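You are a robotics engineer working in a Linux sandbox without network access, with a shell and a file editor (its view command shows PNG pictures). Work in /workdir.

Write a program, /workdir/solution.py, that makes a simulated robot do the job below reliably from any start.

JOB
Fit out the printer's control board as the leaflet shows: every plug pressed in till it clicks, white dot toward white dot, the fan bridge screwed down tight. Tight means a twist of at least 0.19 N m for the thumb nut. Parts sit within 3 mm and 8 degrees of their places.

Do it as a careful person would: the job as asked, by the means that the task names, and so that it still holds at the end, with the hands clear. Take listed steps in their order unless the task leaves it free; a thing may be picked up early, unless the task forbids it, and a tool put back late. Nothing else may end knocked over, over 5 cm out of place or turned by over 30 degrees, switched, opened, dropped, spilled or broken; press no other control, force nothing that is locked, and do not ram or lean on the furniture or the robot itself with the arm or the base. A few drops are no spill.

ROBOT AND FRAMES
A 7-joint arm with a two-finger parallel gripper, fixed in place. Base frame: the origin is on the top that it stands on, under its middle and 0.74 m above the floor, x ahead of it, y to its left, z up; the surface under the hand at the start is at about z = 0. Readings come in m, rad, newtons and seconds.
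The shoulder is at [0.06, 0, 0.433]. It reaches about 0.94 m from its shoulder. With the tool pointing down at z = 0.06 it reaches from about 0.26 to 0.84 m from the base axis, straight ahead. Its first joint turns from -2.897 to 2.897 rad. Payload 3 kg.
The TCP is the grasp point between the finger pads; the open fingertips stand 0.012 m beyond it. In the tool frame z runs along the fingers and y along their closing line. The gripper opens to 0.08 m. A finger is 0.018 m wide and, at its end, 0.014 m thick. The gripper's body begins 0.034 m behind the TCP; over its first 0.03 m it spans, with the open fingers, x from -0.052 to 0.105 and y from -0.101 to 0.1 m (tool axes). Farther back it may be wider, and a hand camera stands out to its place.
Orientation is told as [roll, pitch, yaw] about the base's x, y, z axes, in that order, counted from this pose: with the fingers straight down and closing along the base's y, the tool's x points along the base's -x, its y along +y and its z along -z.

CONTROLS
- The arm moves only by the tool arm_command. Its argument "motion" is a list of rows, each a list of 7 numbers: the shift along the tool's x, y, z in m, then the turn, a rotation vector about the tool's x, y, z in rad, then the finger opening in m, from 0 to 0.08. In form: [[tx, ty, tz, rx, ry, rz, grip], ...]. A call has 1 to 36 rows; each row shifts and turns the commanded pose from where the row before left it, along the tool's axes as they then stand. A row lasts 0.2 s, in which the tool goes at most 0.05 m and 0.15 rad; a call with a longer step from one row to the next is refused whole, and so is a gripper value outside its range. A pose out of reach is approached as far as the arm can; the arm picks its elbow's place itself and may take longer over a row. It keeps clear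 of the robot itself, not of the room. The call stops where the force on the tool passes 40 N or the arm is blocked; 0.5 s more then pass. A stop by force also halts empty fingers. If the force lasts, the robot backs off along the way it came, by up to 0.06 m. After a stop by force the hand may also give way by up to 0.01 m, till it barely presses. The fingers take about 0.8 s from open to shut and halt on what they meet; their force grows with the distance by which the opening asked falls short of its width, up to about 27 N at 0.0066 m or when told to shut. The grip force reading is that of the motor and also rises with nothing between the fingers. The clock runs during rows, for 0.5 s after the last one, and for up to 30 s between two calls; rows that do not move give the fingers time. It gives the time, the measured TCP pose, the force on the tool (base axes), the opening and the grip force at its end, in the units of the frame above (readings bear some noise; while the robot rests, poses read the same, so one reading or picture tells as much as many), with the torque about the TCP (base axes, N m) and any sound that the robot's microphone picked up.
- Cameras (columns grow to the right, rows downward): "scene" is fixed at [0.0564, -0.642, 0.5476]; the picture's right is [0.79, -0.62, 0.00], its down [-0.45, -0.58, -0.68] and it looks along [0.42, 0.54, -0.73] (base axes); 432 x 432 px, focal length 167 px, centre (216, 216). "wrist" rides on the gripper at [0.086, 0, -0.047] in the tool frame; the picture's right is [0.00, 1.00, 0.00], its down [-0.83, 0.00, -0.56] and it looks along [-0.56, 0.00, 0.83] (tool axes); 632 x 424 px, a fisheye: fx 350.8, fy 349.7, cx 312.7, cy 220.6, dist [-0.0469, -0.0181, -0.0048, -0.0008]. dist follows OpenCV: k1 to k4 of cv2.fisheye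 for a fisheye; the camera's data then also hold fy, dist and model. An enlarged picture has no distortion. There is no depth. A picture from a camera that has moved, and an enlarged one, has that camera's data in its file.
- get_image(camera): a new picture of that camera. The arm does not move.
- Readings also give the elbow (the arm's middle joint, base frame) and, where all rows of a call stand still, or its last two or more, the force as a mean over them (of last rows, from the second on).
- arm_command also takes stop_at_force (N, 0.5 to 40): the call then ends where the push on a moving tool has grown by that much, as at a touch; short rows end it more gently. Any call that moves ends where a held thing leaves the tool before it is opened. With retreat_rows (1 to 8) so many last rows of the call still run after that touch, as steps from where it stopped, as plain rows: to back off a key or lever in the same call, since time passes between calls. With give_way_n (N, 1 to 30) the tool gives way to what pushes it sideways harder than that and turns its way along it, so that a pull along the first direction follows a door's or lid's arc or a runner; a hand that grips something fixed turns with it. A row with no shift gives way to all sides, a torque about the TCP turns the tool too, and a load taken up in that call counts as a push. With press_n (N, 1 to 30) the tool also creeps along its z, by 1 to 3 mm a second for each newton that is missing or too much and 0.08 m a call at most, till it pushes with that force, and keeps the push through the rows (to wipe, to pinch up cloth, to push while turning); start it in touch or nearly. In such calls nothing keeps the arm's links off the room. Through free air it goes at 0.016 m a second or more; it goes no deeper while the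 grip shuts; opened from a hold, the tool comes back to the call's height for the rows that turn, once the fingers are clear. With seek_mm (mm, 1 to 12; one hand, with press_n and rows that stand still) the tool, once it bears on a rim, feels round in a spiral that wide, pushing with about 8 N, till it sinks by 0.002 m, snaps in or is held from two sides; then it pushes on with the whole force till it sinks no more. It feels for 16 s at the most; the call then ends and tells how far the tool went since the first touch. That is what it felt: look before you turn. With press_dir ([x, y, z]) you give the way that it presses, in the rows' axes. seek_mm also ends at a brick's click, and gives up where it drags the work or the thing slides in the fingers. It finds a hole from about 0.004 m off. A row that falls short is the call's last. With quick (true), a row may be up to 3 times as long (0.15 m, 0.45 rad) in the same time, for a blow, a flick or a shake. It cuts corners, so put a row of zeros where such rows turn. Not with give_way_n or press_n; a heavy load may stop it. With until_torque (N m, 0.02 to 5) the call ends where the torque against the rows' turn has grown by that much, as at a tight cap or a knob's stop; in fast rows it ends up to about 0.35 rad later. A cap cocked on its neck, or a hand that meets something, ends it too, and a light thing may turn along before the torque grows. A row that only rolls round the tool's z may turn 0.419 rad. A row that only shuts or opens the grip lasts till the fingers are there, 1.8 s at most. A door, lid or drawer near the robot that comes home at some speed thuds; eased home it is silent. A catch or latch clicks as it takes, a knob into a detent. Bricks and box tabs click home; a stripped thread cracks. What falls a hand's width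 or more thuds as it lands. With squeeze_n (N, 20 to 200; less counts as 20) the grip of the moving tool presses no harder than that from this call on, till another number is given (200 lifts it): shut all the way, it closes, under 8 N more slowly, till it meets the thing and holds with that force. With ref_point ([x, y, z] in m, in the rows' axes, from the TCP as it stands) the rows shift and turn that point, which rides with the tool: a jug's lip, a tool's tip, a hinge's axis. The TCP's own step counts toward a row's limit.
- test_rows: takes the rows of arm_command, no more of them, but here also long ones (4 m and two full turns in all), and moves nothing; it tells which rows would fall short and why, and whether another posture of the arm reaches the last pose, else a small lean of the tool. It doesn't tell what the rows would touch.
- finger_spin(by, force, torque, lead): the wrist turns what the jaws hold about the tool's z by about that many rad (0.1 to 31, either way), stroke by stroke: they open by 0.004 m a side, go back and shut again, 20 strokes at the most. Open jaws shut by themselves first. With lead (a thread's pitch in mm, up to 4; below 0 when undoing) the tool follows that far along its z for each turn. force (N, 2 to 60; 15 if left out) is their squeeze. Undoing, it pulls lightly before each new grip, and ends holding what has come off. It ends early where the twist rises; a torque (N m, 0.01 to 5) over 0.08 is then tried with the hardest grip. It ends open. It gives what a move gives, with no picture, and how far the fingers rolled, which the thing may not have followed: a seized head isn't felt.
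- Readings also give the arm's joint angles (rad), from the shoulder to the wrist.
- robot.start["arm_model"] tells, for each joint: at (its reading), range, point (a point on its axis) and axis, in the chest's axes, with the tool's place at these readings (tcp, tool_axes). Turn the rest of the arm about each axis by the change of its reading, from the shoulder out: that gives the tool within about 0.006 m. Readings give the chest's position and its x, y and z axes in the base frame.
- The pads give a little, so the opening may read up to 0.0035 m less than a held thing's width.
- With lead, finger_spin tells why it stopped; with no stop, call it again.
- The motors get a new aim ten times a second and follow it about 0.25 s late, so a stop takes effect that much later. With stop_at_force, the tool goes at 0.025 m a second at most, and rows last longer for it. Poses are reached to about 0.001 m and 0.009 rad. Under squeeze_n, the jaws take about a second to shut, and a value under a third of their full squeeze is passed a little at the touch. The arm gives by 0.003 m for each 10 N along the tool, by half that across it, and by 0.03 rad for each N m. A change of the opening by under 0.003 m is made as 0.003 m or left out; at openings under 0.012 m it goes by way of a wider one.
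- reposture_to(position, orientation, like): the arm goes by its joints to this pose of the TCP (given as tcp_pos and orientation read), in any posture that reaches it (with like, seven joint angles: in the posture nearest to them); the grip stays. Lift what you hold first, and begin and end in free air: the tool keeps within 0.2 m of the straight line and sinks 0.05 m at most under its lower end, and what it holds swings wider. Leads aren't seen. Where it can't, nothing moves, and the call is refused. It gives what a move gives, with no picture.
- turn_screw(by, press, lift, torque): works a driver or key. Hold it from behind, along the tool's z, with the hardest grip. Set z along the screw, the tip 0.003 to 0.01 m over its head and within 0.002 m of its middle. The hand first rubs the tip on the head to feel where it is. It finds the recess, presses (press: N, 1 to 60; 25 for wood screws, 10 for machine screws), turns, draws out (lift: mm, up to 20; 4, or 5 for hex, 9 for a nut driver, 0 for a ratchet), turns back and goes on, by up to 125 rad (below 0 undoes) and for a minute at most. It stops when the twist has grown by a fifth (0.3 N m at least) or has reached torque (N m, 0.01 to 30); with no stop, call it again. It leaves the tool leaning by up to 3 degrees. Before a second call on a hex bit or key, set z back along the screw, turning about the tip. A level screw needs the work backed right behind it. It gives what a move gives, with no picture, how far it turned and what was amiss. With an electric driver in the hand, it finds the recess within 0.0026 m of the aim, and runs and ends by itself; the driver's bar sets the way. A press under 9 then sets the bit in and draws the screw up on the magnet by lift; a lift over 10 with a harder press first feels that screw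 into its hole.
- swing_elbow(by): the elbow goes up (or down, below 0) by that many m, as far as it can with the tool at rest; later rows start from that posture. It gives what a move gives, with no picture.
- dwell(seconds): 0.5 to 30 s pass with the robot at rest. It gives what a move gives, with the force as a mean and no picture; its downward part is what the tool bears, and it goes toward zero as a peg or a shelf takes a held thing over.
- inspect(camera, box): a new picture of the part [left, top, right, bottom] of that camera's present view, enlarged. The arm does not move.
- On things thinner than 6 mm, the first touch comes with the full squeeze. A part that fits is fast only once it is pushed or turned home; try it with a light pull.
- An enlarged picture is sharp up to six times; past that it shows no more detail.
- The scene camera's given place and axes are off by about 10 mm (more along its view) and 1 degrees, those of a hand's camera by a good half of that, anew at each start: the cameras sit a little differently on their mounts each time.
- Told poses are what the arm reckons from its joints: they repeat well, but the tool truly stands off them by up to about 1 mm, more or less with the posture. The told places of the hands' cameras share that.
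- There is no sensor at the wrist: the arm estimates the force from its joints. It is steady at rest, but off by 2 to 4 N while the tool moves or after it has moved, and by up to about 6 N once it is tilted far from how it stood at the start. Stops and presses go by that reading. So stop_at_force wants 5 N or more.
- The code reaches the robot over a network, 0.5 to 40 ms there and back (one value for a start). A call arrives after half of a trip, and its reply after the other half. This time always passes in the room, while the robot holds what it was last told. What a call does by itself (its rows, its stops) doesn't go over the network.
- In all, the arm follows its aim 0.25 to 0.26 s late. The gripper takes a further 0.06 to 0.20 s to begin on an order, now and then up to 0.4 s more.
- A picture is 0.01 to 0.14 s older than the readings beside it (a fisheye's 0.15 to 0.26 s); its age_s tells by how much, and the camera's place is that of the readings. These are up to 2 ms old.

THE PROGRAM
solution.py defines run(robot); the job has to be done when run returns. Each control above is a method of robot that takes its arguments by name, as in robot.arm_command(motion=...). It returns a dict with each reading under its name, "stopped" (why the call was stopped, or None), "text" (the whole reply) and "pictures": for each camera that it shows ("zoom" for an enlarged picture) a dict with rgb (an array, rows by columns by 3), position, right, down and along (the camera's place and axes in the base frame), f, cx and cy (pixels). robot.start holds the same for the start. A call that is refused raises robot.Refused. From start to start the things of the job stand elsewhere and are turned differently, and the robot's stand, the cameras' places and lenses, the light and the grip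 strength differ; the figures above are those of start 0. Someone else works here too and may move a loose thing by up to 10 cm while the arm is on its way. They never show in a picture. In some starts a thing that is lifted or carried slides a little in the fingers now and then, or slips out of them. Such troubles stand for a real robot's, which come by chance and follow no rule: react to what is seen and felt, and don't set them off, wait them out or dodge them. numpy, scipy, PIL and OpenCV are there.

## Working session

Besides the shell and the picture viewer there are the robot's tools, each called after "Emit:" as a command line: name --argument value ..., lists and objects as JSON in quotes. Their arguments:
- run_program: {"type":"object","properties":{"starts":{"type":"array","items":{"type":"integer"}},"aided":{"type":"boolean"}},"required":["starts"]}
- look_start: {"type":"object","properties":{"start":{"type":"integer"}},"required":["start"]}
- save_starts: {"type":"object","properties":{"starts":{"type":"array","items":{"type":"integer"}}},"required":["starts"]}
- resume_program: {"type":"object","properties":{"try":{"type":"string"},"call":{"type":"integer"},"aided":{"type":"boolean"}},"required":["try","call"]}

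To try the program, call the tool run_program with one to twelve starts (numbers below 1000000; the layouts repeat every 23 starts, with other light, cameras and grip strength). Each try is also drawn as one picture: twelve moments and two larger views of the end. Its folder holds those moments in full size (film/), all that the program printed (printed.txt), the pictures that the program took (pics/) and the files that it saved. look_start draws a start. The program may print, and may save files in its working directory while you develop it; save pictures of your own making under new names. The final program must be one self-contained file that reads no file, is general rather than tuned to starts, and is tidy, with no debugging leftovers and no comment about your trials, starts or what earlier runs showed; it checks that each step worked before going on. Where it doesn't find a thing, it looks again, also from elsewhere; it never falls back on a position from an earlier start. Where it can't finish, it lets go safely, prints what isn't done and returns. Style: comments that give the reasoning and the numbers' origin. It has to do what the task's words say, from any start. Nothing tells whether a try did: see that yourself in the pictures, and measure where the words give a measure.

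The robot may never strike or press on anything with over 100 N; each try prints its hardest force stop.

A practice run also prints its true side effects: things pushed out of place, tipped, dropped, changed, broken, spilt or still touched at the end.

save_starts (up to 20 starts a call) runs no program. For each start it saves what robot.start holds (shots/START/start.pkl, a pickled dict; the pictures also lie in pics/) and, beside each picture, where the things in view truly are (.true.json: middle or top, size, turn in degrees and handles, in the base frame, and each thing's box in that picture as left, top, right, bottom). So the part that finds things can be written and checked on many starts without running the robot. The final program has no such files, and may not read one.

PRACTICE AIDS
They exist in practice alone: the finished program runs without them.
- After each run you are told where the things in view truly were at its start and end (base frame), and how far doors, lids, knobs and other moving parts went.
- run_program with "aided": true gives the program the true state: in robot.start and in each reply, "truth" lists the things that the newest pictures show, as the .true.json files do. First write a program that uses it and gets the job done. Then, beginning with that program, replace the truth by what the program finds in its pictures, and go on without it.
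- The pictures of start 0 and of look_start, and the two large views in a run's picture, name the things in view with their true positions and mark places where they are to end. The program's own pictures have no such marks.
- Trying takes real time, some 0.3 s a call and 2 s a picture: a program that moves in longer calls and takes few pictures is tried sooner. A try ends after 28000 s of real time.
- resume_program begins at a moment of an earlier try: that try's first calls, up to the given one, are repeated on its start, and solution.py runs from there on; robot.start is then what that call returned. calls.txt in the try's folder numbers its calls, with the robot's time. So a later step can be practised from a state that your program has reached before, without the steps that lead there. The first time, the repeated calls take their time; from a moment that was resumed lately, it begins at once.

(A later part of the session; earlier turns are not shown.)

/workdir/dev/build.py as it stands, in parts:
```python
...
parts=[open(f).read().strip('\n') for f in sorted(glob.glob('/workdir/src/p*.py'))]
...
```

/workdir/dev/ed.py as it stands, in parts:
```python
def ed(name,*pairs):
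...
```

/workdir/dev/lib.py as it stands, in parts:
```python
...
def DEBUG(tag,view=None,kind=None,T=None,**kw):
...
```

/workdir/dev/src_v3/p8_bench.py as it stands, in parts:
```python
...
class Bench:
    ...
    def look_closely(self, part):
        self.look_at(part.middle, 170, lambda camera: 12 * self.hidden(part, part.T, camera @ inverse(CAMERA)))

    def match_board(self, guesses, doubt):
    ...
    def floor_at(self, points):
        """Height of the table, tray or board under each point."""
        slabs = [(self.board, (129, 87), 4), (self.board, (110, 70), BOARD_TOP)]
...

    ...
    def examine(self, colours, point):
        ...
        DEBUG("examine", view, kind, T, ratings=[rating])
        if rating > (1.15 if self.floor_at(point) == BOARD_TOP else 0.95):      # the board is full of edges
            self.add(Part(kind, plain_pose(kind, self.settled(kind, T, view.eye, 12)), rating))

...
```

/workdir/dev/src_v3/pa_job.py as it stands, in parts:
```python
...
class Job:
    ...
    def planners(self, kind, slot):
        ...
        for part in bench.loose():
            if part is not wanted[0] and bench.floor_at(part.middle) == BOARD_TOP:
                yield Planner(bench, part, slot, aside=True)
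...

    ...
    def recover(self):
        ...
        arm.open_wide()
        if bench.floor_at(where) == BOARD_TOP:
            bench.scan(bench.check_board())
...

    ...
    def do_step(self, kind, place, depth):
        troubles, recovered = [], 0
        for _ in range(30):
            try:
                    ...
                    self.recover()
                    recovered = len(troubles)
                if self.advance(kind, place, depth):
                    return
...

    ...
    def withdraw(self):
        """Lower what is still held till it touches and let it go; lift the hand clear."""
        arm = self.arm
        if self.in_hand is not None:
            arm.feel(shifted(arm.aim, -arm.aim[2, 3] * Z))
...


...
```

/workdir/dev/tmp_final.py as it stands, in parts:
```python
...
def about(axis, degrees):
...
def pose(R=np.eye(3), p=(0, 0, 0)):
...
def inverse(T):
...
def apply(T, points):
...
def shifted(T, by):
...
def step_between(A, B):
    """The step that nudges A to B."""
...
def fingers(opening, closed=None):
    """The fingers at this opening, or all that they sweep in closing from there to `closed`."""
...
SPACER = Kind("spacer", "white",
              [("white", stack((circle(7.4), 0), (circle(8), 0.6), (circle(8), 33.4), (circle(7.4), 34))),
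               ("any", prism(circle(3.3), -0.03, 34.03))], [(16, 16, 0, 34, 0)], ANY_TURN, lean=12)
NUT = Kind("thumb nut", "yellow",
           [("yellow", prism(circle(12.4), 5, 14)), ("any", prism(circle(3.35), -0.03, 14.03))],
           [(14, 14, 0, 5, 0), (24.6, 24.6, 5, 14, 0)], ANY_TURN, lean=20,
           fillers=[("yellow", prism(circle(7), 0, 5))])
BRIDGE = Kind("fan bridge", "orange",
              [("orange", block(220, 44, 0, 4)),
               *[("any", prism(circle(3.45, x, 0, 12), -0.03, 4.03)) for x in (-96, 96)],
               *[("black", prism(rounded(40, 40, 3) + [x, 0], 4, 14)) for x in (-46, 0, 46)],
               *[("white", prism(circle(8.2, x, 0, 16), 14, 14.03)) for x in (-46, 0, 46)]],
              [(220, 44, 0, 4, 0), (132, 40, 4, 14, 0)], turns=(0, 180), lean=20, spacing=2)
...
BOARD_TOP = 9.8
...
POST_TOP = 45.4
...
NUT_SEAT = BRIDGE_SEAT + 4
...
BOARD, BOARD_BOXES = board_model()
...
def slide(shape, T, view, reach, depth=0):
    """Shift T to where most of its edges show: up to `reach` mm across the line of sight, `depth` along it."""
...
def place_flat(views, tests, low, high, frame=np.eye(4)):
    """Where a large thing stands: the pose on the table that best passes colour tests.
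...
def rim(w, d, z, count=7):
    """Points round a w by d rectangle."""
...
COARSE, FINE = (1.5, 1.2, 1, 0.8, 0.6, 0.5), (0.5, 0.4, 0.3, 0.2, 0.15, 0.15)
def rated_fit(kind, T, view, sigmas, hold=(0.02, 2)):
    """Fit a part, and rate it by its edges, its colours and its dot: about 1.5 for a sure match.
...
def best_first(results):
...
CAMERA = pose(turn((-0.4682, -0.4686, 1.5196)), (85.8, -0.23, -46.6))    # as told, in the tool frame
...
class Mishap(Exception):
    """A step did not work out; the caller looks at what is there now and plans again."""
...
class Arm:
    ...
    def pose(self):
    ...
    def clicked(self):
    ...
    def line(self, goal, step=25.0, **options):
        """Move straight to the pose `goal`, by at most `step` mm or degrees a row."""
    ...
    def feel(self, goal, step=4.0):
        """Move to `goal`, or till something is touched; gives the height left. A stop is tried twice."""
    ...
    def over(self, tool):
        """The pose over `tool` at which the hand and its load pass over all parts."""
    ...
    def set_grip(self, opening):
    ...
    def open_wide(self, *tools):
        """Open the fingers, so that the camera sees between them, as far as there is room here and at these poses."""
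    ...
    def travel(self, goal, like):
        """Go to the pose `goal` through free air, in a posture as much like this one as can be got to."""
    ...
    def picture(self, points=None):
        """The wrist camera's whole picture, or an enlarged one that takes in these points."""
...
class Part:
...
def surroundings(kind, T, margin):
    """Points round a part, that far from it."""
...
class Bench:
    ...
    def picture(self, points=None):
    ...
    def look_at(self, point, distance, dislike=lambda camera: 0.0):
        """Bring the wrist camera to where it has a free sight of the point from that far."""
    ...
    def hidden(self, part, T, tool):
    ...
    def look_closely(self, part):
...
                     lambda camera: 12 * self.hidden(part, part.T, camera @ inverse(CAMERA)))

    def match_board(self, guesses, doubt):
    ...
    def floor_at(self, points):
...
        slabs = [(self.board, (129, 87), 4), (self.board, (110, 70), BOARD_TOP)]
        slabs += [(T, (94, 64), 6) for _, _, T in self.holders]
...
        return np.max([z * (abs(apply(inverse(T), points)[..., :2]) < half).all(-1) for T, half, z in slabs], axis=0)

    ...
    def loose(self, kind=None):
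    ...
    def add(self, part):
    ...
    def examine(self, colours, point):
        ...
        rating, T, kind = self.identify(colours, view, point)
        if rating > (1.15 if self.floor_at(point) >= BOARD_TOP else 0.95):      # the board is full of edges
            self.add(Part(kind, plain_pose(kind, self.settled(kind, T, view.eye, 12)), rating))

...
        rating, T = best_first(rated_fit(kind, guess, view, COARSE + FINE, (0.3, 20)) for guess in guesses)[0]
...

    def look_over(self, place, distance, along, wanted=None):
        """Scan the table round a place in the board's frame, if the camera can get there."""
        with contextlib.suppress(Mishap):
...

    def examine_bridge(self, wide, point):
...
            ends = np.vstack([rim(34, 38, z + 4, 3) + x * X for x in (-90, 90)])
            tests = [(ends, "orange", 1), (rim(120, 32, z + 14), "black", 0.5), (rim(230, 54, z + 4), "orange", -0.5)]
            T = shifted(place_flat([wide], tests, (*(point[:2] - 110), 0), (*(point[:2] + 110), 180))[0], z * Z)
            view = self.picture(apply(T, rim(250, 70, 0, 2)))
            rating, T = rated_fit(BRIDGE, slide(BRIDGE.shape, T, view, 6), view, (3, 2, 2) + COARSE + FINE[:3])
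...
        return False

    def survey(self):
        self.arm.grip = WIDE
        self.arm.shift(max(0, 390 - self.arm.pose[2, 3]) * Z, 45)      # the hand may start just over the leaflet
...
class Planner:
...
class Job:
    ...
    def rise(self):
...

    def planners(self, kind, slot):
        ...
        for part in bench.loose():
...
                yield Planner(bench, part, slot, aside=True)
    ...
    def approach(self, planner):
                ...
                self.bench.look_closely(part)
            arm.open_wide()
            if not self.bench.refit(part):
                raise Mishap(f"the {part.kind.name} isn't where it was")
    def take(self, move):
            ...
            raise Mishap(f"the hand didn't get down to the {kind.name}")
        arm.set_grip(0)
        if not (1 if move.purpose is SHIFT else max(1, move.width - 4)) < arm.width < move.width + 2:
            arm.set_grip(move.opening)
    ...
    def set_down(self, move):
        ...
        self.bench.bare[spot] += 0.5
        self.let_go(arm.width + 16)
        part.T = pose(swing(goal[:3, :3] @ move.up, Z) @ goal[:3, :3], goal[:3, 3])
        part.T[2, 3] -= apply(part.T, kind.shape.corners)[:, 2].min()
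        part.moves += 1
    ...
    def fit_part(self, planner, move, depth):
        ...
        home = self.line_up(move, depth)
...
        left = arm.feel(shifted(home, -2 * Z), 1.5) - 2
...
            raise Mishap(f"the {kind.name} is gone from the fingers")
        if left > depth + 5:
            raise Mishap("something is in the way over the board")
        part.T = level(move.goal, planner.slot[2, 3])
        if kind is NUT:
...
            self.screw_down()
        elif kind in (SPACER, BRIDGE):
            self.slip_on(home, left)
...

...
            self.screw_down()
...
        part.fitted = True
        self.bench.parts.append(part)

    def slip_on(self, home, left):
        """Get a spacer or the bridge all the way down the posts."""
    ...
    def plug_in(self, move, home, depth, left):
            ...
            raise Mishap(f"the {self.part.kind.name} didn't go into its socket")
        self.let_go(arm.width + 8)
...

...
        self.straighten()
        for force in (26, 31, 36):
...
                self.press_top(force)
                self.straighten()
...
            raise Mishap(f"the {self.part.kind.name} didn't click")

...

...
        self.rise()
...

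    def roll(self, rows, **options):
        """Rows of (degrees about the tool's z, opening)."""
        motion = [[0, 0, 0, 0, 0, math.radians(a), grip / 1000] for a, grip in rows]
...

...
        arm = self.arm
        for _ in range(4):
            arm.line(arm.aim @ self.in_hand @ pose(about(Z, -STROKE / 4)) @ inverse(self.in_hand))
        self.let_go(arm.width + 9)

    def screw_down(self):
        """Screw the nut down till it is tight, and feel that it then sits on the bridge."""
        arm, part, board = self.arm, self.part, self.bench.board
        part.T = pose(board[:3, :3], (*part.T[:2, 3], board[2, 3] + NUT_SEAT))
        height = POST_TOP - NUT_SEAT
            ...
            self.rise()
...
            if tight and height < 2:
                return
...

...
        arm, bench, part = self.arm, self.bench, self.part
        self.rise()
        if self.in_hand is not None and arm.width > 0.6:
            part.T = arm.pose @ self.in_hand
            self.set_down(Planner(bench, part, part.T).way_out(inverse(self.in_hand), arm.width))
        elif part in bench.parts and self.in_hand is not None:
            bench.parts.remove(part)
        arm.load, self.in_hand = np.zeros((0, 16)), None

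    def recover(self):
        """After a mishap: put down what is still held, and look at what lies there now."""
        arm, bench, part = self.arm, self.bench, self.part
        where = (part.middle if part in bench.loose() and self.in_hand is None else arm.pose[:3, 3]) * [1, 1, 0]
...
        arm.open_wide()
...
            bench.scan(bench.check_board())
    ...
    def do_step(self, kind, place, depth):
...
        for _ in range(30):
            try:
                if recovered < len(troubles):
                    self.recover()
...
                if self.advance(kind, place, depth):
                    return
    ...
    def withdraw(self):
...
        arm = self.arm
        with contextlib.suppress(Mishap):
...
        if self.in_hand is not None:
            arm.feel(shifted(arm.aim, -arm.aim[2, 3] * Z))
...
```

```bash
cd /workdir/dev
cp -r ../src src_v3; grep -n "BOARD_TOP" ../src/p[89a]*.py | grep -E "==|<"; grep -n "^SPACER\|^NUT" -A4 ../src/p4_things.py | head -14; python - <<'E'
from ed import ed
ed('pa','''        self.arm.line(self.arm.over(self.arm.aim), 12)
''','''        """Lift the hand clear of all parts. Moving on with a hold on something fixed would wrench it."""
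        stopped = self.arm.line(self.arm.over(self.arm.aim), 12)
        if "force" in (stopped or "") and self.in_hand is not None:
            self.let_go(self.arm.width + 10)
            raise Mishap("what the fingers held is stuck")
''',
'''        arm.heard = ""
        left = arm.feel(shifted(home, -2 * Z), 1.5) - 2
''','''        arm.heard, hold = "", arm.width
        left = arm.feel(shifted(home, -2 * Z), 1.5) - 2
''',
'''        if left > depth + 5:
''','''        if arm.width < hold - 3:        # the fingers have shut on a post or a socket
            self.let_go(hold)
            raise Mishap(f"the {kind.name} is gone from the fingers")
        if left > depth + 5:
''',
'''        if kind is NUT:
            self.screw_down()
''','''        if kind is NUT:
            self.start_thread()
            self.screw_down()
''',
'''    def slip_on(self, home, left):''','''    def finish(self, part, slot):
        """Finish a part that has got into its place without the fingers."""
        self.bench.parts.remove(part)
        self.part, part.T = part, slot
        if part.kind is NUT:
            self.screw_down()
        elif part.kind not in (SPACER, BRIDGE):
            self.press_home()
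        elif abs(self.feel_top(9.5)) > 2.5:     # half way between the widths of a post and a spacer
            raise Mishap(f"the {part.kind.name} isn't down on its seat")
        part.fitted = True
        self.bench.parts.append(part)

    def slip_on(self, home, left):''',
'''        self.let_go(arm.width + 8)
        self.straighten()
        for force in (26, 31, 36):
            if not arm.clicked:
                self.press_top(force)
                self.straighten()
        if not arm.clicked:
''','''        self.let_go(arm.width + 8)
        self.press_home()

    def press_home(self):
        """See to it that a plug in its socket stands straight and has clicked."""
        self.straighten()
        for force in (26, 31, 36):
            if not self.arm.clicked:
                self.press_top(force)
                self.straighten()
        if not self.arm.clicked:
''',
'''    def roll(self, rows, **options):''','''    def feel_top(self, opening):
        """Touch the part's top with the fingertips; gives by how much it stands too high."""
        self.arm.set_grip(opening)
        top = self.hover_square(self.part.T, self.part.kind.height)
        self.arm.feel(shifted(top, 8 * Z))
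        height = self.arm.feel(shifted(top, -4 * Z), 1) - 4
        DEBUG("top", off=step_between(top, self.arm.pose)[:3], force=self.arm.force, heard=self.arm.heard)
        self.rise()
        return height

    def roll(self, rows, **options):''',
('''    def screw_down(self):''','''        part.T = pose(board[:3, :3], (*part.T'''),'''    def start_thread(self):
        """Give the held nut a first stroke about its own axis, which may lie beside the tool's, and let it go."""
        arm = self.arm
        for _ in range(4):
            arm.line(arm.aim @ self.in_hand @ pose(about(Z, -STROKE / 4)) @ inverse(self.in_hand))
        self.let_go(arm.width + 9)

    def screw_down(self):
        """Screw the nut down till it is tight, and feel that it then sits on the bridge."""
        arm, part, board = self.arm, self.part, self.bench.board
''',
('''            arm.set_grip(0)
            top = self.hover_square(part.T, NUT.height)''','''            if tight and height < 2:'''),'''            height = self.feel_top(0)
            if not -3 < height < 5:
                raise Mishap("the thumb nut isn't on its thread")
''',
('''    def recover(self):''','''        arm.open_wide()
        if bench.floor_at(where)'''),'''    def empty_hand(self):
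        """Lift the hand, and put on the table what it still holds."""
        arm, bench, part = self.arm, self.bench, self.part
        self.rise()
        if self.in_hand is not None and arm.width > 0.6:
            part.T = arm.pose @ self.in_hand
            self.set_down(Planner(bench, part, part.T).way_out(inverse(self.in_hand), arm.width))
        elif part in bench.parts and self.in_hand is not None:
            bench.parts.remove(part)
        arm.load, self.in_hand = np.zeros((0, 16)), None

    def recover(self):
        """After a mishap: put down what is still held, and look at what lies there now."""
        arm, bench, part = self.arm, self.bench, self.part
        where = (part.middle if part in bench.loose() and self.in_hand is None else arm.pose[:3, 3]) * [1, 1, 0]
        self.empty_hand()
''',
'if bench.floor_at(where) == BOARD_TOP','if bench.floor_at(where) >= BOARD_TOP',
'bench.floor_at(part.middle) == BOARD_TOP','bench.floor_at(part.middle) >= BOARD_TOP',
'''        troubles, recovered = [], 0
''','''        """Fit one part. Should it fall into its place, it is finished there; if that fails, it is taken out again."""
        troubles, recovered, in_place = [], 0, itertools.cycle((True, False))
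        self.arm.heard = ""
''',
'''                    recovered = len(troubles)
''','''                    recovered, slot = len(troubles), self.bench.board @ pose(p=place)
                    part = self.bench.examine_place(kind, slot, depth)
                    if part and next(in_place):
                        return self.finish(part, slot)
''',
'''        """Lower what is still held till it touches and let it go; lift the hand clear."""
        arm = self.arm
''','''        """Put down what is still held, if need be right where it is; lift the hand clear."""
        arm = self.arm
        with contextlib.suppress(Mishap):
            self.empty_hand()
''',
'''            self.let_go(arm.width + 16)
        self.rise()
        arm.travel(''','''            self.let_go(arm.width + 16)
        arm.travel(''')
ed('p8','''        self.look_at(part.middle, 170, lambda camera: 12 * self.hidden(part, part.T, camera @ inverse(CAMERA)))
''','''        self.look_at(part.middle, 300 if part.kind is BRIDGE else 170,
                     lambda camera: 12 * self.hidden(part, part.T, camera @ inverse(CAMERA)))
''',
'''"""Height of the table, tray or board under each point."""''','''"""Height of the table, tray, board or fitted bridge under each point."""''',
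'''        return np.max([z * (abs(apply''','''        slabs += [(part.T, (w / 2, d / 2), part.T[2, 3] + top) for part in self.parts
                  if part.fitted and part.kind is BRIDGE for w, d, _, top, _ in BRIDGE.blocks]
        return np.max([z * (abs(apply''',
'self.floor_at(point) == BOARD_TOP else','self.floor_at(point) >= BOARD_TOP else',
'''    def look_over(self,''','''    def examine_place(self, kind, slot, depth):
        """The part that has fallen into or onto this place on the board, where a wide picture may miss it; or None."""
        self.look_closely(Part(kind, slot))
        view = self.picture(surroundings(kind, slot, 18))
        view.screens += [(BOARD, self.board)] + [(part.kind.shape, part.T) for part in self.parts if part.fitted]
        heights = (0, NUT_SEAT - POST_TOP if kind is NUT else min(depth, 10))
        guesses = [slide(kind.shape, shifted(slot, height * Z), view, 4) for height in heights]
        rating, T = best_first(rated_fit(kind, guess, view, COARSE + FINE, (0.3, 20)) for guess in guesses)[0]
        DEBUG("inplace", view, kind, T, ratings=[rating], off=step_between(slot, T)[:3])
        part = Part(kind, T, rating + 1)
        return part if rating > 1.1 and self.add(part) else None

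    def look_over(self,''',
('''    def examine_bridge(''','''    def survey('''),'''    def examine_bridge(self, wide, point):
        floor = self.floor_at(point)
        for z in (floor, floor + 25, floor + POST_TOP) if floor else (0,):      # it may lie on the plugs or the posts
            ends = np.vstack([rim(34, 38, z + 4, 3) + x * X for x in (-90, 90)])
            tests = [(ends, "orange", 1), (rim(120, 32, z + 14), "black", 0.5), (rim(230, 54, z + 4), "orange", -0.5)]
            T = shifted(place_flat([wide], tests, (*(point[:2] - 110), 0), (*(point[:2] + 110), 180))[0], z * Z)
            view = self.picture(apply(T, rim(250, 70, 0, 2)))
            rating, T = rated_fit(BRIDGE, slide(BRIDGE.shape, T, view, 6), view, (3, 2, 2) + COARSE + FINE[:3])
            DEBUG("bridge", view, BRIDGE, T, ratings=[rating])
            if rating > 1.1:
                return self.add(Part(BRIDGE, T, rating))
        return False

''')
E
cd ..; python dev/build.py final dev/tmp_final.py; python dev/lint.py dev/tmp_final.py; grep -n "^def rat" -A24 src/p6_find.py | head -64
```

```text
../src/p8_bench.py:312:            if wanted and self.missing(wanted) and self.floor_at(point) < BOARD_TOP and wanted is not BRIDGE:
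../src/p8_bench.py:336:        if rating > (1.15 if self.floor_at(point) == BOARD_TOP else 0.95):      # the board is full of edges
../src/pa_job.py:31:            if part is not wanted[0] and bench.floor_at(part.middle) == BOARD_TOP:
../src/pa_job.py:417:        if bench.floor_at(where) == BOARD_TOP:
75:SPACER = Kind("spacer", "white",
76-              [("white", stack((circle(7.4), 0), (circle(8), 0.6), (circle(8), 33.4), (circle(7.4), 34))),
77-               ("any", prism(circle(3.3), -0.03, 34.03))], [(16, 16, 0, 34, 0)], ANY_TURN, lean=12)
78:NUT = Kind("thumb nut", "yellow",
79-           [("yellow", prism(circle(12.4), 5, 14)), ("any", prism(circle(3.35), -0.03, 14.03))],
80-           [(14, 14, 0, 5, 0), (24.6, 24.6, 5, 14, 0)], ANY_TURN, lean=20,
81-           fillers=[("yellow", prism(circle(7), 0, 5))])
82-BRIDGE = Kind("fan bridge", "orange",
--
101:NUT_SEAT = BRIDGE_SEAT + 4
102-
103-# The leaflet's steps: a part, its place on the board, and how deep it goes in or on. A nut's
104-# place is on the tip of its thread.
105-STEPS = [*[(kind, (x, y, SEAT), h - SEAT) for kind, x, y, _, _, h in SOCKETS],
2467 lines
unused {'run'}
score undefined {'tests', 'frame', 'views'}
look_at unused {'camera'}
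176:def rated_fit(kind, T, view, sigmas, hold=(0.02, 2)):
177-    """Fit a part, and rate it by its edges, its colours and its dot: about 1.5 for a sure match.
178-
179-    `hold` are the weights that keep its place and its turn near T's.
180-    """
181-    T, edges = fit(kind.shape, T, view, sigmas, (T, np.diag(np.repeat(hold, 3))))
182-    return edges + Gallery(kind).agreement(T, view) + 0.08 * mark_seen(kind, T, view), T
183-
184-
185-def best_first(results):
186-    return sorted(results, key=lambda result: -result[0])
187-
188-
189-def right_way_round(kind, rating, T, view):
190-    """Only small things tell a part's sides apart, so the poses that look alike get a trial of their own."""
191-    others = [T @ other for other in kind.lookalikes]
192-    others.sort(key=lambda other: -Gallery(kind).agreement(other, view) - 0.08 * mark_seen(kind, other, view))
193-    return best_first([(rating, T)] + [rated_fit(kind, other, view, COARSE[1:] + FINE) for other in others[:9]])[0]
194-
195-
196-def plain_pose(kind, T):
197-    """Of a round part's equal poses, the one whose x axis is most nearly up; a spacer is never upside down."""
198-    if kind is SPACER and T[2, 2] < 0:
199-        T = T @ pose(about(X, 180), kind.height * Z)
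200-    return T @ pose(about(Z, heading(T[2]))) if kind.round else T
```

```bash
cd /workdir && wc -l src/*.py && cat src/pa_job.py
```

```text
   204 src/p1_geom.py
    78 src/p2_kin.py
    79 src/p3_coll.py
   175 src/p4_things.py
   195 src/p5_view.py
   227 src/p6_find.py
   263 src/p7_arm.py
   432 src/p8_bench.py
   296 src/p9_plan.py
   533 src/pa_job.py
  2482 total
# ----------------------------------------------------------------------------------------------
# The job
# ----------------------------------------------------------------------------------------------

PUSH = 28           # N; plugs take up to about 25
TIGHT = 0.26        # N m: the 0.19 asked for, and the 0.07 by which the reading wanders in a short roll
NUT_SQUEEZE = 35    # N; the pads slip on a nut at about 0.01 N m for each newton, which spares its thread
STROKE = 72         # degrees that the fingers can turn beside the fans


class Job:
    def __init__(self, robot):
        self.arm = Arm(robot)
        self.bench = Bench(self.arm)
        self.part = None            # the part that is being worked on
        self.in_hand = None         # its pose in the tool frame, while it is held
        self.as_taken = None        # the same, as reckoned from where it lay
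        self.done = 0               # steps
        self.loose_nuts = 0         # that are on their thread but didn't prove tight

    # Taking a part and setting it down

    def rise(self):
        """Lift the hand clear of all parts. Moving on with a hold on something fixed would wrench it."""
        stopped = self.arm.line(self.arm.over(self.arm.aim), 12)
        if "force" in (stopped or "") and self.in_hand is not None:
            self.let_go(self.arm.width + 10)
            raise Mishap("what the fingers held is stuck")

    def planners(self, kind, slot):
        """What may be moved next: strays on the board, then a part of this kind, else what may be in its way."""
        bench = self.bench
        wanted = sorted(bench.loose(kind), key=lambda part: (part is not self.part, norm(part.middle - slot[:3, 3])))
        for part in bench.loose():
            if part is not wanted[0] and bench.floor_at(part.middle) >= BOARD_TOP:
                yield Planner(bench, part, slot, aside=True)
        yield from (Planner(bench, part, slot) for part in wanted)
        for part in wanted:
            for other in Planner(bench, part, slot, alone=True).hindrances():
                yield Planner(bench, other, slot, aside=True)
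        yield from (Planner(bench, part, slot, slack=slack) for slack in (1.5, 3) for part in wanted)
        for part, bridge, dip in itertools.product(wanted, bench.loose(BRIDGE), (40, 35, 30, 25, 20, 15)):
            if part is not bridge and norm(part.middle - SHOULDER) > REACH:
                yield Fetcher(bench, bridge, part, dip)

    @contextlib.contextmanager
    def trying(self, move):
        """If what is done within fails, grips like this one count for worse from then on."""
        self.bench.failed_grips.append(move.tool)
        yield
        self.bench.failed_grips.pop()

    def approach(self, planner):
        """Bring the open hand over the part and settle on a move from a close-up of it; None if there is none."""
        arm, part = self.arm, planner.part
        for looks in range(4):
            for move in itertools.islice(planner.moves(), 8):
                distance, angle = apart(arm.pose, arm.over(move.tool))
                DEBUG("plan", kind=part.kind, purpose=move.purpose + "*" * planner.aside, cost=move.cost, lean=move.lean, width=move.width, opening=move.opening, tcp=move.grasp[:3, 3], up=move.tool[2, :3], d=[distance, angle])
                if looks and distance < 25 and angle < 20 and abs(arm.joints - move.posture).max() < 0.6:
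                    return move
                with contextlib.suppress(NoWay), self.trying(move):
                    arm.open_wide(arm.over(move.tool))
                    arm.hover(move.tool, move.posture)
                    break
            else:
                return None
            hidden = self.bench.hidden(part, part.T, arm.pose) > 0.3
            if looks == 3 or (looks and hidden):
                return move
            self.part = part
            if hidden:
                self.bench.look_closely(part)
            arm.open_wide()
            if not self.bench.refit(part):
                raise Mishap(f"the {part.kind.name} isn't where it was")

    def take(self, move):
        arm, kind = self.arm, self.part.kind
        arm.grip = move.opening
        if arm.line(arm.over(move.tool)) or arm.feel(move.tool) > 2.5:
            DEBUG("down", stopped=arm.reading["stopped"], off=step_between(move.tool, arm.pose)[:3], force=arm.force)
            raise Mishap(f"the hand didn't get down to the {kind.name}")
        arm.set_grip(0)
        DEBUG("grip", off=step_between(move.tool, arm.pose)[:3], width=arm.width, want=move.width, force=arm.force, ff=arm.reading["finger_force"])
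        if not (1 if move.purpose is SHIFT else max(1, move.width - 4)) < arm.width < move.width + 2:
            arm.set_grip(move.opening)
            raise Mishap(f"the fingers missed the {kind.name}")
        self.in_hand = inverse(arm.pose) @ move.tool @ inverse(move.grasp)
        self.in_hand[1, 3] = inverse(move.grasp)[1, 3]      # the jaws centre it
        self.as_taken, arm.load = self.in_hand, placed(kind.boxes, self.in_hand)
        self.rise()

    def see_held(self, also=np.zeros((0, 3))):
        """Measure how the part sits in the fingers; gives the picture, which also shows these points, or None."""
        arm, kind = self.arm, self.part.kind
        if arm.width < 0.6:
            raise Mishap(f"the {kind.name} is gone from the fingers")
        tool = arm.pose
        view = self.bench.picture(np.vstack([surroundings(kind, tool @ self.in_hand, 8), also]))
        if self.bench.hidden(self.part, tool @ self.in_hand, tool) > 0.5:      # such a look would only mislead
            self.part.T = tool @ self.in_hand
            return view
        results = []
        # It may have slid, and turned about the closing line. That turn hardly shows, so it needs good proof.
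        for a, slid in itertools.product((0, -13, 13, -26, 26, -45, 45), (0, 8)):
            guess = slide(kind.shape, tool @ pose(about(Y, a), slid * Z) @ self.in_hand, view, 8 if a or slid else 3)
            rating, T = rated_fit(kind, guess, view, COARSE + FINE, (0.02, 200))
            results.append((rating - 0.05 * math.sqrt(abs(a)) - 0.01 * slid, T))
            if results[-1][0] > (1.0 if kind is SPACER else 1.3):
                break
        rating, T = best_first(results)[0]
        DEBUG("held", view, kind, T, ratings=[r[0] for r in results], change=step_between(self.in_hand, inverse(tool) @ T) * [1, 1, 1, 57, 57, 57])
        if rating < 0.8:
            return None
        if kind.round:      # its turn about its own axis can't be seen
            T = T @ pose(about(Z, heading((inverse(T) @ tool @ self.in_hand)[:, 0])))
        # One picture tells its distance to about 1.5 mm; if it hasn't slid, where it lay tells that twice as well.
        middle = apply(T, kind.shape.middle)
        sight, change = unit(middle - view.eye), middle - apply(tool @ self.as_taken, kind.shape.middle)
        if norm(np.cross(sight, change)) < 1.8 and abs(sight @ change) < 4.5:
            T = shifted(T, -0.7 * (sight @ change) * sight)
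        DEBUG("depth", along=sight @ change, across=norm(np.cross(sight, change)))
        self.in_hand, self.part.T = inverse(tool) @ T, T
        arm.load = placed(kind.boxes, self.in_hand)
        return view

    def carry(self, move):
        """Bring the held part over its goal; on the way it is no obstacle."""
        if self.part in self.bench.parts:
            self.bench.parts.remove(self.part)
        self.arm.hover(move.goal @ move.grasp, move.goal_posture)

    def rake(self, far, start, posture, stroke):
        """Draw a far part into reach with the held bridge."""
        arm = self.arm
        self.bench.parts.remove(self.part)
        arm.hover(start @ inverse(self.in_hand), posture)
        if self.see_held() is None or arm.feel(start @ inverse(self.in_hand), 3) > 4:
            raise Mishap(f"the bridge didn't get down behind the {far.kind.name}")
        arm.shift(stroke, 5, stop_at_force=2 * TOUCH)
        self.rise()
        far.T = shifted(far.T, stroke - 5 * unit(stroke))       # less the gap at the start

    def set_down(self, move):
        arm, part, kind = self.arm, self.part, self.part.kind
        spot = norm(apply(self.bench.board, WORK_AREA) - move.goal[:3, 3], axis=1) < 90
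        self.bench.bare[spot] -= 0.5        # should this fail, another spot is taken next
        self.carry(move)
        seen = move.purpose is not SHIFT and self.see_held() is not None
        grasp, hand = inverse(self.in_hand), np.vstack([HAND, fingers(move.width)])
        for lean in range(90):
            goal = leaning(kind, move.up, grasp[:3, 2], lean)
            yaw = heading(arm.pose[:3, 1]) - heading((goal @ grasp)[:3, 1])
            goal = pose(about(Z, yaw), move.goal[:3, 3] * [1, 1, 0]) @ goal
            spare = lowest(placed(hand, goal @ grasp), Z) - 0.5
            if spare > 0:
                break
        arm.line(arm.over(goal @ grasp))
        # A part whose seat in the fingers isn't known goes down till it touches.
        left = arm.feel(shifted(goal @ grasp, (0 if seen else -min(spare, 10)) * Z), 3)
        DEBUG("set", lean=lean, left=left, off=step_between(goal @ grasp, arm.pose)[:3], force=arm.force)
        if seen and left > 8:
            raise Mishap(f"something is in the way of the {kind.name}")
        self.bench.bare[spot] += 0.5
        self.let_go(arm.width + 16)
        part.T = pose(swing(goal[:3, :3] @ move.up, Z) @ goal[:3, :3], goal[:3, 3])
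        part.T[2, 3] -= apply(part.T, kind.shape.corners)[:, 2].min()
        part.moves += 1
        self.bench.parts.append(part)

    def let_go(self, opening):
        self.arm.set_grip(min(opening, 80))
        self.arm.load, self.in_hand = np.zeros((0, 16)), None
        self.rise()

    # Fitting a part

    def sight_place(self, view):
< truncated lines 232-287 >
...the fingers")
        if left > depth + 5:
            raise Mishap("something is in the way over the board")
        part.T = level(move.goal, planner.slot[2, 3])
        if kind is NUT:
            self.start_thread()
            self.screw_down()
        elif kind in (SPACER, BRIDGE):
            self.slip_on(home, left)
        else:
            self.plug_in(move, home, depth, left)
        part.fitted = True
        self.bench.parts.append(part)

    def finish(self, part, slot):
        """Finish a part that has got into its place without the fingers."""
        self.bench.parts.remove(part)
        self.part, part.T = part, slot
        if part.kind is NUT:
            self.screw_down()
        elif part.kind not in (SPACER, BRIDGE):
            self.press_home()
        elif abs(self.feel_top(9.5)) > 2.5:     # half way between the widths of a post and a spacer
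            raise Mishap(f"the {part.kind.name} isn't down on its seat")
        part.fitted = True
        self.bench.parts.append(part)

    def slip_on(self, home, left):
        """Get a spacer or the bridge all the way down the posts."""
        arm = self.arm
        if left > 2.5:
            arm.press(10, seek_mm=3)
            left = arm.feel(shifted(arm.aim, (home[2, 3] - 2 - arm.aim[2, 3]) * Z), 1.5) - 2
            DEBUG("seek", left=left, off=step_between(home, arm.pose)[:3], force=arm.force)
        if left > 2.5:
            raise Mishap(f"the {self.part.kind.name} didn't go down the post")
        self.let_go(arm.width + 10)

    def find_socket(self, home, depth, left):
        """Tap round with a thin plug that has missed its socket, off whose narrow rim a spiral would slide."""
        arm, shifts = self.arm, [(1.5, 0), (-1.5, 0), (0.7, 1.5), (-0.7, -1.5), (2.5, -1), (-2.5, 1)]
        # In the socket it sticks part way; beside it, it goes down to the board.
        while not arm.clicked and not -SEAT / 2 < left < 2.6 + depth / 2:
            if not shifts or left > depth + 4:
                raise Mishap(f"the {self.part.kind.name} didn't find its socket")
            there = shifted(home, self.bench.board[:3, :2] @ shifts.pop(0))
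            arm.shift((depth + 7 - left) * Z)
            arm.feel(shifted(there, (depth + 3) * Z))
            left = arm.feel(shifted(there, -2 * Z), 1.5) - 2
            DEBUG("tap", left=left, off=step_between(home, arm.pose)[:3], force=arm.force, heard=arm.heard)

    def plug_in(self, move, home, depth, left):
        """Press a plug home till it clicks."""
        arm, thin = self.arm, not self.part.kind.lean
        if thin:
            self.find_socket(home, depth, left)
        if move.grasp[2, 2] < -0.95:
            arm.press(PUSH, **({"seek_mm": 3} if left > depth - 2 and not thin else {}))
        else:
            # A leaning hand is close to the board, so its push is limited by distance. The shift
            # to the side lets the plug come upright as it goes in.
            arm.shift((home[2, 3] - 5 - arm.aim[2, 3]) * Z - 12 * move.goal[:3, 2] * [1, 1, 0], 1, stop_at_force=22)
        DEBUG("press", off=step_between(home, arm.pose)[:3], force=arm.force, heard=arm.heard, stopped=arm.reading["stopped"])
        entered = arm.pose[2, 3] - home[2, 3] < depth - 1.5
        if not arm.clicked and not entered:
            raise Mishap(f"the {self.part.kind.name} didn't go into its socket")
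        self.let_go(arm.width + 8)
        self.press_home()

    def press_home(self):
        """See to it that a plug in its socket stands straight and has clicked."""
        self.straighten()
        for force in (26, 31, 36):
            if not self.arm.clicked:
                self.press_top(force)
                self.straighten()
        if not self.arm.clicked:
            raise Mishap(f"the {self.part.kind.name} didn't click")

    def hover_square(self, T, height, turns=(0, 90, 180, 270)):
        """Bring the hand upright over a part's pose T; gives the tool's pose with the fingertips at that height."""
        arm, obstacles, options = self.arm, self.bench.obstacles(), []
        for a in turns:
            tool = T @ pose(about(Z, a) @ FINGERS_DOWN, (height + TIP) * Z)
            posture, cost = arm.best_posture(tool, obstacles)
            if posture is not None and gap(placed(arm.body(), shifted(tool, 2 * Z)), obstacles) > 0:
                options.append((cost, tool, posture))
        if not options:
            raise Mishap("there is no room for the hand over the board")
        _, tool, posture = min(options, key=lambda option: option[0])
        arm.hover(tool, posture)
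        return tool

    def see_plugged(self):
        """The axis of the plug that stands in its socket under the hand; None if it doesn't show there."""
        part, kind = self.part, self.part.kind
        view = self.bench.picture(surroundings(kind, part.T, 12))
        view.screens += [(BOARD, self.bench.board)] + self.bench.neighbours(part)
        leans = (0,) if kind.lean else (-5, 0, 5)
        guesses = [slide(kind.shape, part.T @ pose(about(Y, a), Z), view, 4) for a in leans]
        rating, T = best_first(rated_fit(kind, guess, view, COARSE + FINE, (0.3, 20)) for guess in guesses)[0]
        DEBUG("plugged", view, kind, T, ratings=[rating], off=step_between(part.T, T)[:3], lean=angle_between(T[:3, 2], Z), true=[t["tilt"] for t in view.truth if t["name"].endswith(kind.name)])
        in_socket = angle_between(T[:3, 2], Z) < 20 and norm(step_between(part.T, T)[:2]) < 3.5
        return T[:3, 2] if rating > 0.9 and in_socket else None

    def straighten(self):
        """Look at a plug, and right and press it if need be: it can lean by 10 degrees in its socket, and stays so."""
        arm, part, kind = self.arm, self.part, self.part.kind
        opening, pivot = 2 * kind.shape.high[1] + 9, apply(part.T, 2.5 * Z)
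        trusted = kind is not RADIO     # its lean hardly shows, so it is righted once after its click in any case
        for _ in range(3):
            arm.set_grip(opening)
            tool = self.hover_square(part.T @ pose(p=kind.boxes[-1, 1] * Y), kind.height - 9, (0, 180))
            axis = self.see_plugged()
            if axis is None or (arm.clicked and trusted and angle_between(axis, Z) < 4):
                return
            R, trusted = swing(Z, axis), trusted or arm.clicked
            if arm.feel(pose(R, pivot - R @ pivot) @ tool) < 2.5:
                arm.set_grip(0)
                arm.line(tool, 1, stop_at_force=2 * TOUCH)
                arm.press(10 if arm.clicked else PUSH)
                DEBUG("right", off=step_between(tool, arm.pose)[:3], force=arm.force, heard=arm.heard, width=arm.width)
            self.let_go(opening)

    def press_top(self, force):
        """Press the shut fingertips on a plug that is in its socket but hasn't clicked.

        Fingers that slid off under that force would strike the board. So the plug must be seen to
        stand straight, and the hand must not drift while the force builds up.
        """
        arm, kind = self.arm, self.part.kind
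        arm.set_grip(0)
        tool = self.hover_square(self.part.T, kind.height)
        axis = self.see_plugged()
        if axis is None or angle_between(axis, Z) > 10:
            raise Mishap(f"the {kind.name} stands askew in its socket")
        arm.feel(shifted(tool, 8 * Z))
        arm.line(shifted(tool, -3 * Z), 1, stop_at_force=TOUCH)
        touch = arm.pose
        while not arm.clicked and arm.force[2] < force and arm.aim[2, 3] > tool[2, 3] - 0.4 * force:
            if arm.shift(-2 * Z, 0.7, stop_at_force=12) or norm(step_between(touch, arm.pose)[:2]) > 3:
                break
            DEBUG("push", off=step_between(tool, arm.pose)[:3], force=arm.force, heard=arm.heard)
        DEBUG("top", off=step_between(tool, arm.pose)[:3], force=arm.force, heard=arm.heard)
        self.rise()

    def feel_top(self, opening):
        """Touch the part's top with the fingertips; gives by how much it stands too high."""
        self.arm.set_grip(opening)
        top = self.hover_square(self.part.T, self.part.kind.height)
        self.arm.feel(shifted(top, 8 * Z))
        height = self.arm.feel(shifted(top, -4 * Z), 1) - 4
        DEBUG("top", off=step_between(top, self.arm.pose)[:3], force=self.arm.force, heard=self.arm.heard)
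        self.rise()
        return height

    def roll(self, rows, **options):
        """Rows of (degrees about the tool's z, opening)."""
        motion = [[0, 0, 0, 0, 0, math.radians(a), grip / 1000] for a, grip in rows]
        return self.arm.call("arm_command", motion=motion, **options)

    def spin_nut(self, strokes):
        """Turn the nut by strokes, in which the pads slip once it is tight; gives whether it then resists enough."""
        arm, free = self.arm, 33        # 4 mm clear of the nut on each side
        arm.set_grip(free)
        start = self.hover_square(self.part.T, 6.5, (0, 180)) @ pose(about(Z, -STROKE / 2))
        arm.line(arm.over(start))
        stroke = [(0, 0)] + [(STROKE / 4, 0)] * 4 + [(0, free)] + [(-STROKE / 4, free)] * 4 + [(0, free)]
        # The last rows set the joints going the way of the test, as their friction shifts the reading.
        stopped = True
        for rows in [stroke * 3] * (strokes // 3) + [[(9, free)] * 2 + [(0, free)] * 2 + [(0, 0)] * 2]:
            if stopped and arm.feel(start) > 2.5:
                return False
            stopped = self.roll(rows, squeeze_n=NUT_SQUEEZE)
        stopped = self.roll([(4, 0)] * 8, until_torque=TIGHT)
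        DEBUG("spin", stopped=stopped, off=step_between(start, arm.pose), heard=arm.heard, width=arm.width)
        arm.aim = arm.pose
        return "torque grew" in (stopped or "")

    def start_thread(self):
        """Give the held nut a first stroke about its own axis, which may lie beside the tool's, and let it go."""
        arm = self.arm
        for _ in range(4):
            arm.line(arm.aim @ self.in_hand @ pose(about(Z, -STROKE / 4)) @ inverse(self.in_hand))
        self.let_go(arm.width + 9)

    def screw_down(self):
        """Screw the nut down till it is tight, and feel that it then sits on the bridge."""
        arm, part, board = self.arm, self.part, self.bench.board
        part.T = pose(board[:3, :3], (*part.T[:2, 3], board[2, 3] + NUT_SEAT))
        height = POST_TOP - NUT_SEAT
        for _ in range(6):
            tight = self.spin_nut(max(6, 3 + round(height * 360 / STROKE)))     # the pitch is 1 mm
            arm.rest(squeeze_n=200)
            self.rise()
            height = self.feel_top(0)
            if not -3 < height < 5:
                raise Mishap("the thumb nut isn't on its thread")
            if tight and height < 2:
                return
        self.loose_nuts += 1

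    # The whole

    def empty_hand(self):
        """Lift the hand, and put on the table what it still holds."""
        arm, bench, part = self.arm, self.bench, self.part
        self.rise()
        if self.in_hand is not None and arm.width > 0.6:
            part.T = arm.pose @ self.in_hand
            self.set_down(Planner(bench, part, part.T).way_out(inverse(self.in_hand), arm.width))
        elif part in bench.parts and self.in_hand is not None:
            bench.parts.remove(part)
        arm.load, self.in_hand = np.zeros((0, 16)), None

    def recover(self):
        """After a mishap: put down what is still held, and look at what lies there now."""
        arm, bench, part = self.arm, self.bench, self.part
        where = (part.middle if part in bench.loose() and self.in_hand is None else arm.pose[:3, 3]) * [1, 1, 0]
        self.empty_hand()
        arm.open_wide()
        if bench.floor_at(where) >= BOARD_TOP:
            bench.scan(bench.check_board())
        else:
            bench.look_at(where, 330, straight_down(X))
            bench.scan(bench.picture())

    def advance(self, kind, place, depth):
        """Make one move toward a step; gives whether the step is done."""
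        self.bench.search(kind)
        if not self.bench.loose(kind):
            raise Lost(f"the {kind.name} is nowhere to be seen")
        for planner in self.planners(kind, self.bench.board @ pose(p=place)):
            move = self.approach(planner)
            if move:
                with self.trying(move):
                    self.take(move)
                if move.rake:
                    self.rake(planner.far, *move.rake)
                if move.purpose is FIT:
                    self.fit_part(planner, move, depth)
                else:
                    self.set_down(move)
                return move.purpose is FIT
        self.part = self.bench.loose(kind)[0]
        self.bench.look_closely(self.part)
        self.bench.refit(self.part)
        raise Lost(f"there is no way to take the {kind.name}")

    def do_step(self, kind, place, depth):
        """Fit one part. Should it fall into its place, it is finished there; if that fails, it is taken out again."""
        troubles, recovered, in_place = [], 0, itertools.cycle((True, False))
        self.arm.heard = ""
        for _ in range(30):
            try:
                if recovered < len(troubles):
                    self.recover()
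                    recovered, slot = len(troubles), self.bench.board @ pose(p=place)
                    part = self.bench.examine_place(kind, slot, depth)
                    if part and next(in_place):
                        return self.finish(part, slot)
                if self.advance(kind, place, depth):
                    return
            except Mishap as mishap:
                DEBUG("MISHAP", text=str(mishap), at=self.arm.pose[:3, 3], t=self.arm.reading["t"])
                troubles.append(mishap)
                if len(troubles) > 10 or sum(isinstance(trouble, Lost) for trouble in troubles) > 2:
                    raise
        raise Mishap(f"the {kind.name} can't be brought to its place")

    def work(self):
        self.bench.survey()
        DEBUG("START", count=[len(self.bench.loose(kind)) for kind in KINDS], t=self.arm.reading["t"])
        for step in STEPS:
            self.do_step(*step)
            self.done += 1
            DEBUG("DONE", kind=step[0], t=self.arm.reading["t"])

    def withdraw(self):
        """Put down what is still held, if need be right where it is; lift the hand clear."""
        arm = self.arm
        with contextlib.suppress(Mishap):
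            self.empty_hand()
        if self.in_hand is not None:
            arm.feel(shifted(arm.aim, -arm.aim[2, 3] * Z))
            self.let_go(arm.width + 16)
        arm.travel(shifted(arm.aim, 80 * Z), arm.joints)


def run(robot):
    job = Job(robot)
    try:
        job.work()
    except Mishap as mishap:
        print(f"Not finished, as {mishap}. Not fitted: " + ", ".join(kind.name for kind, _, _ in STEPS[job.done:]))
    if job.loose_nuts:
        print(f"Not finished: {job.loose_nuts} of the thumb nuts didn't get tight.")
    with contextlib.suppress(Mishap):
        job.withdraw()
```

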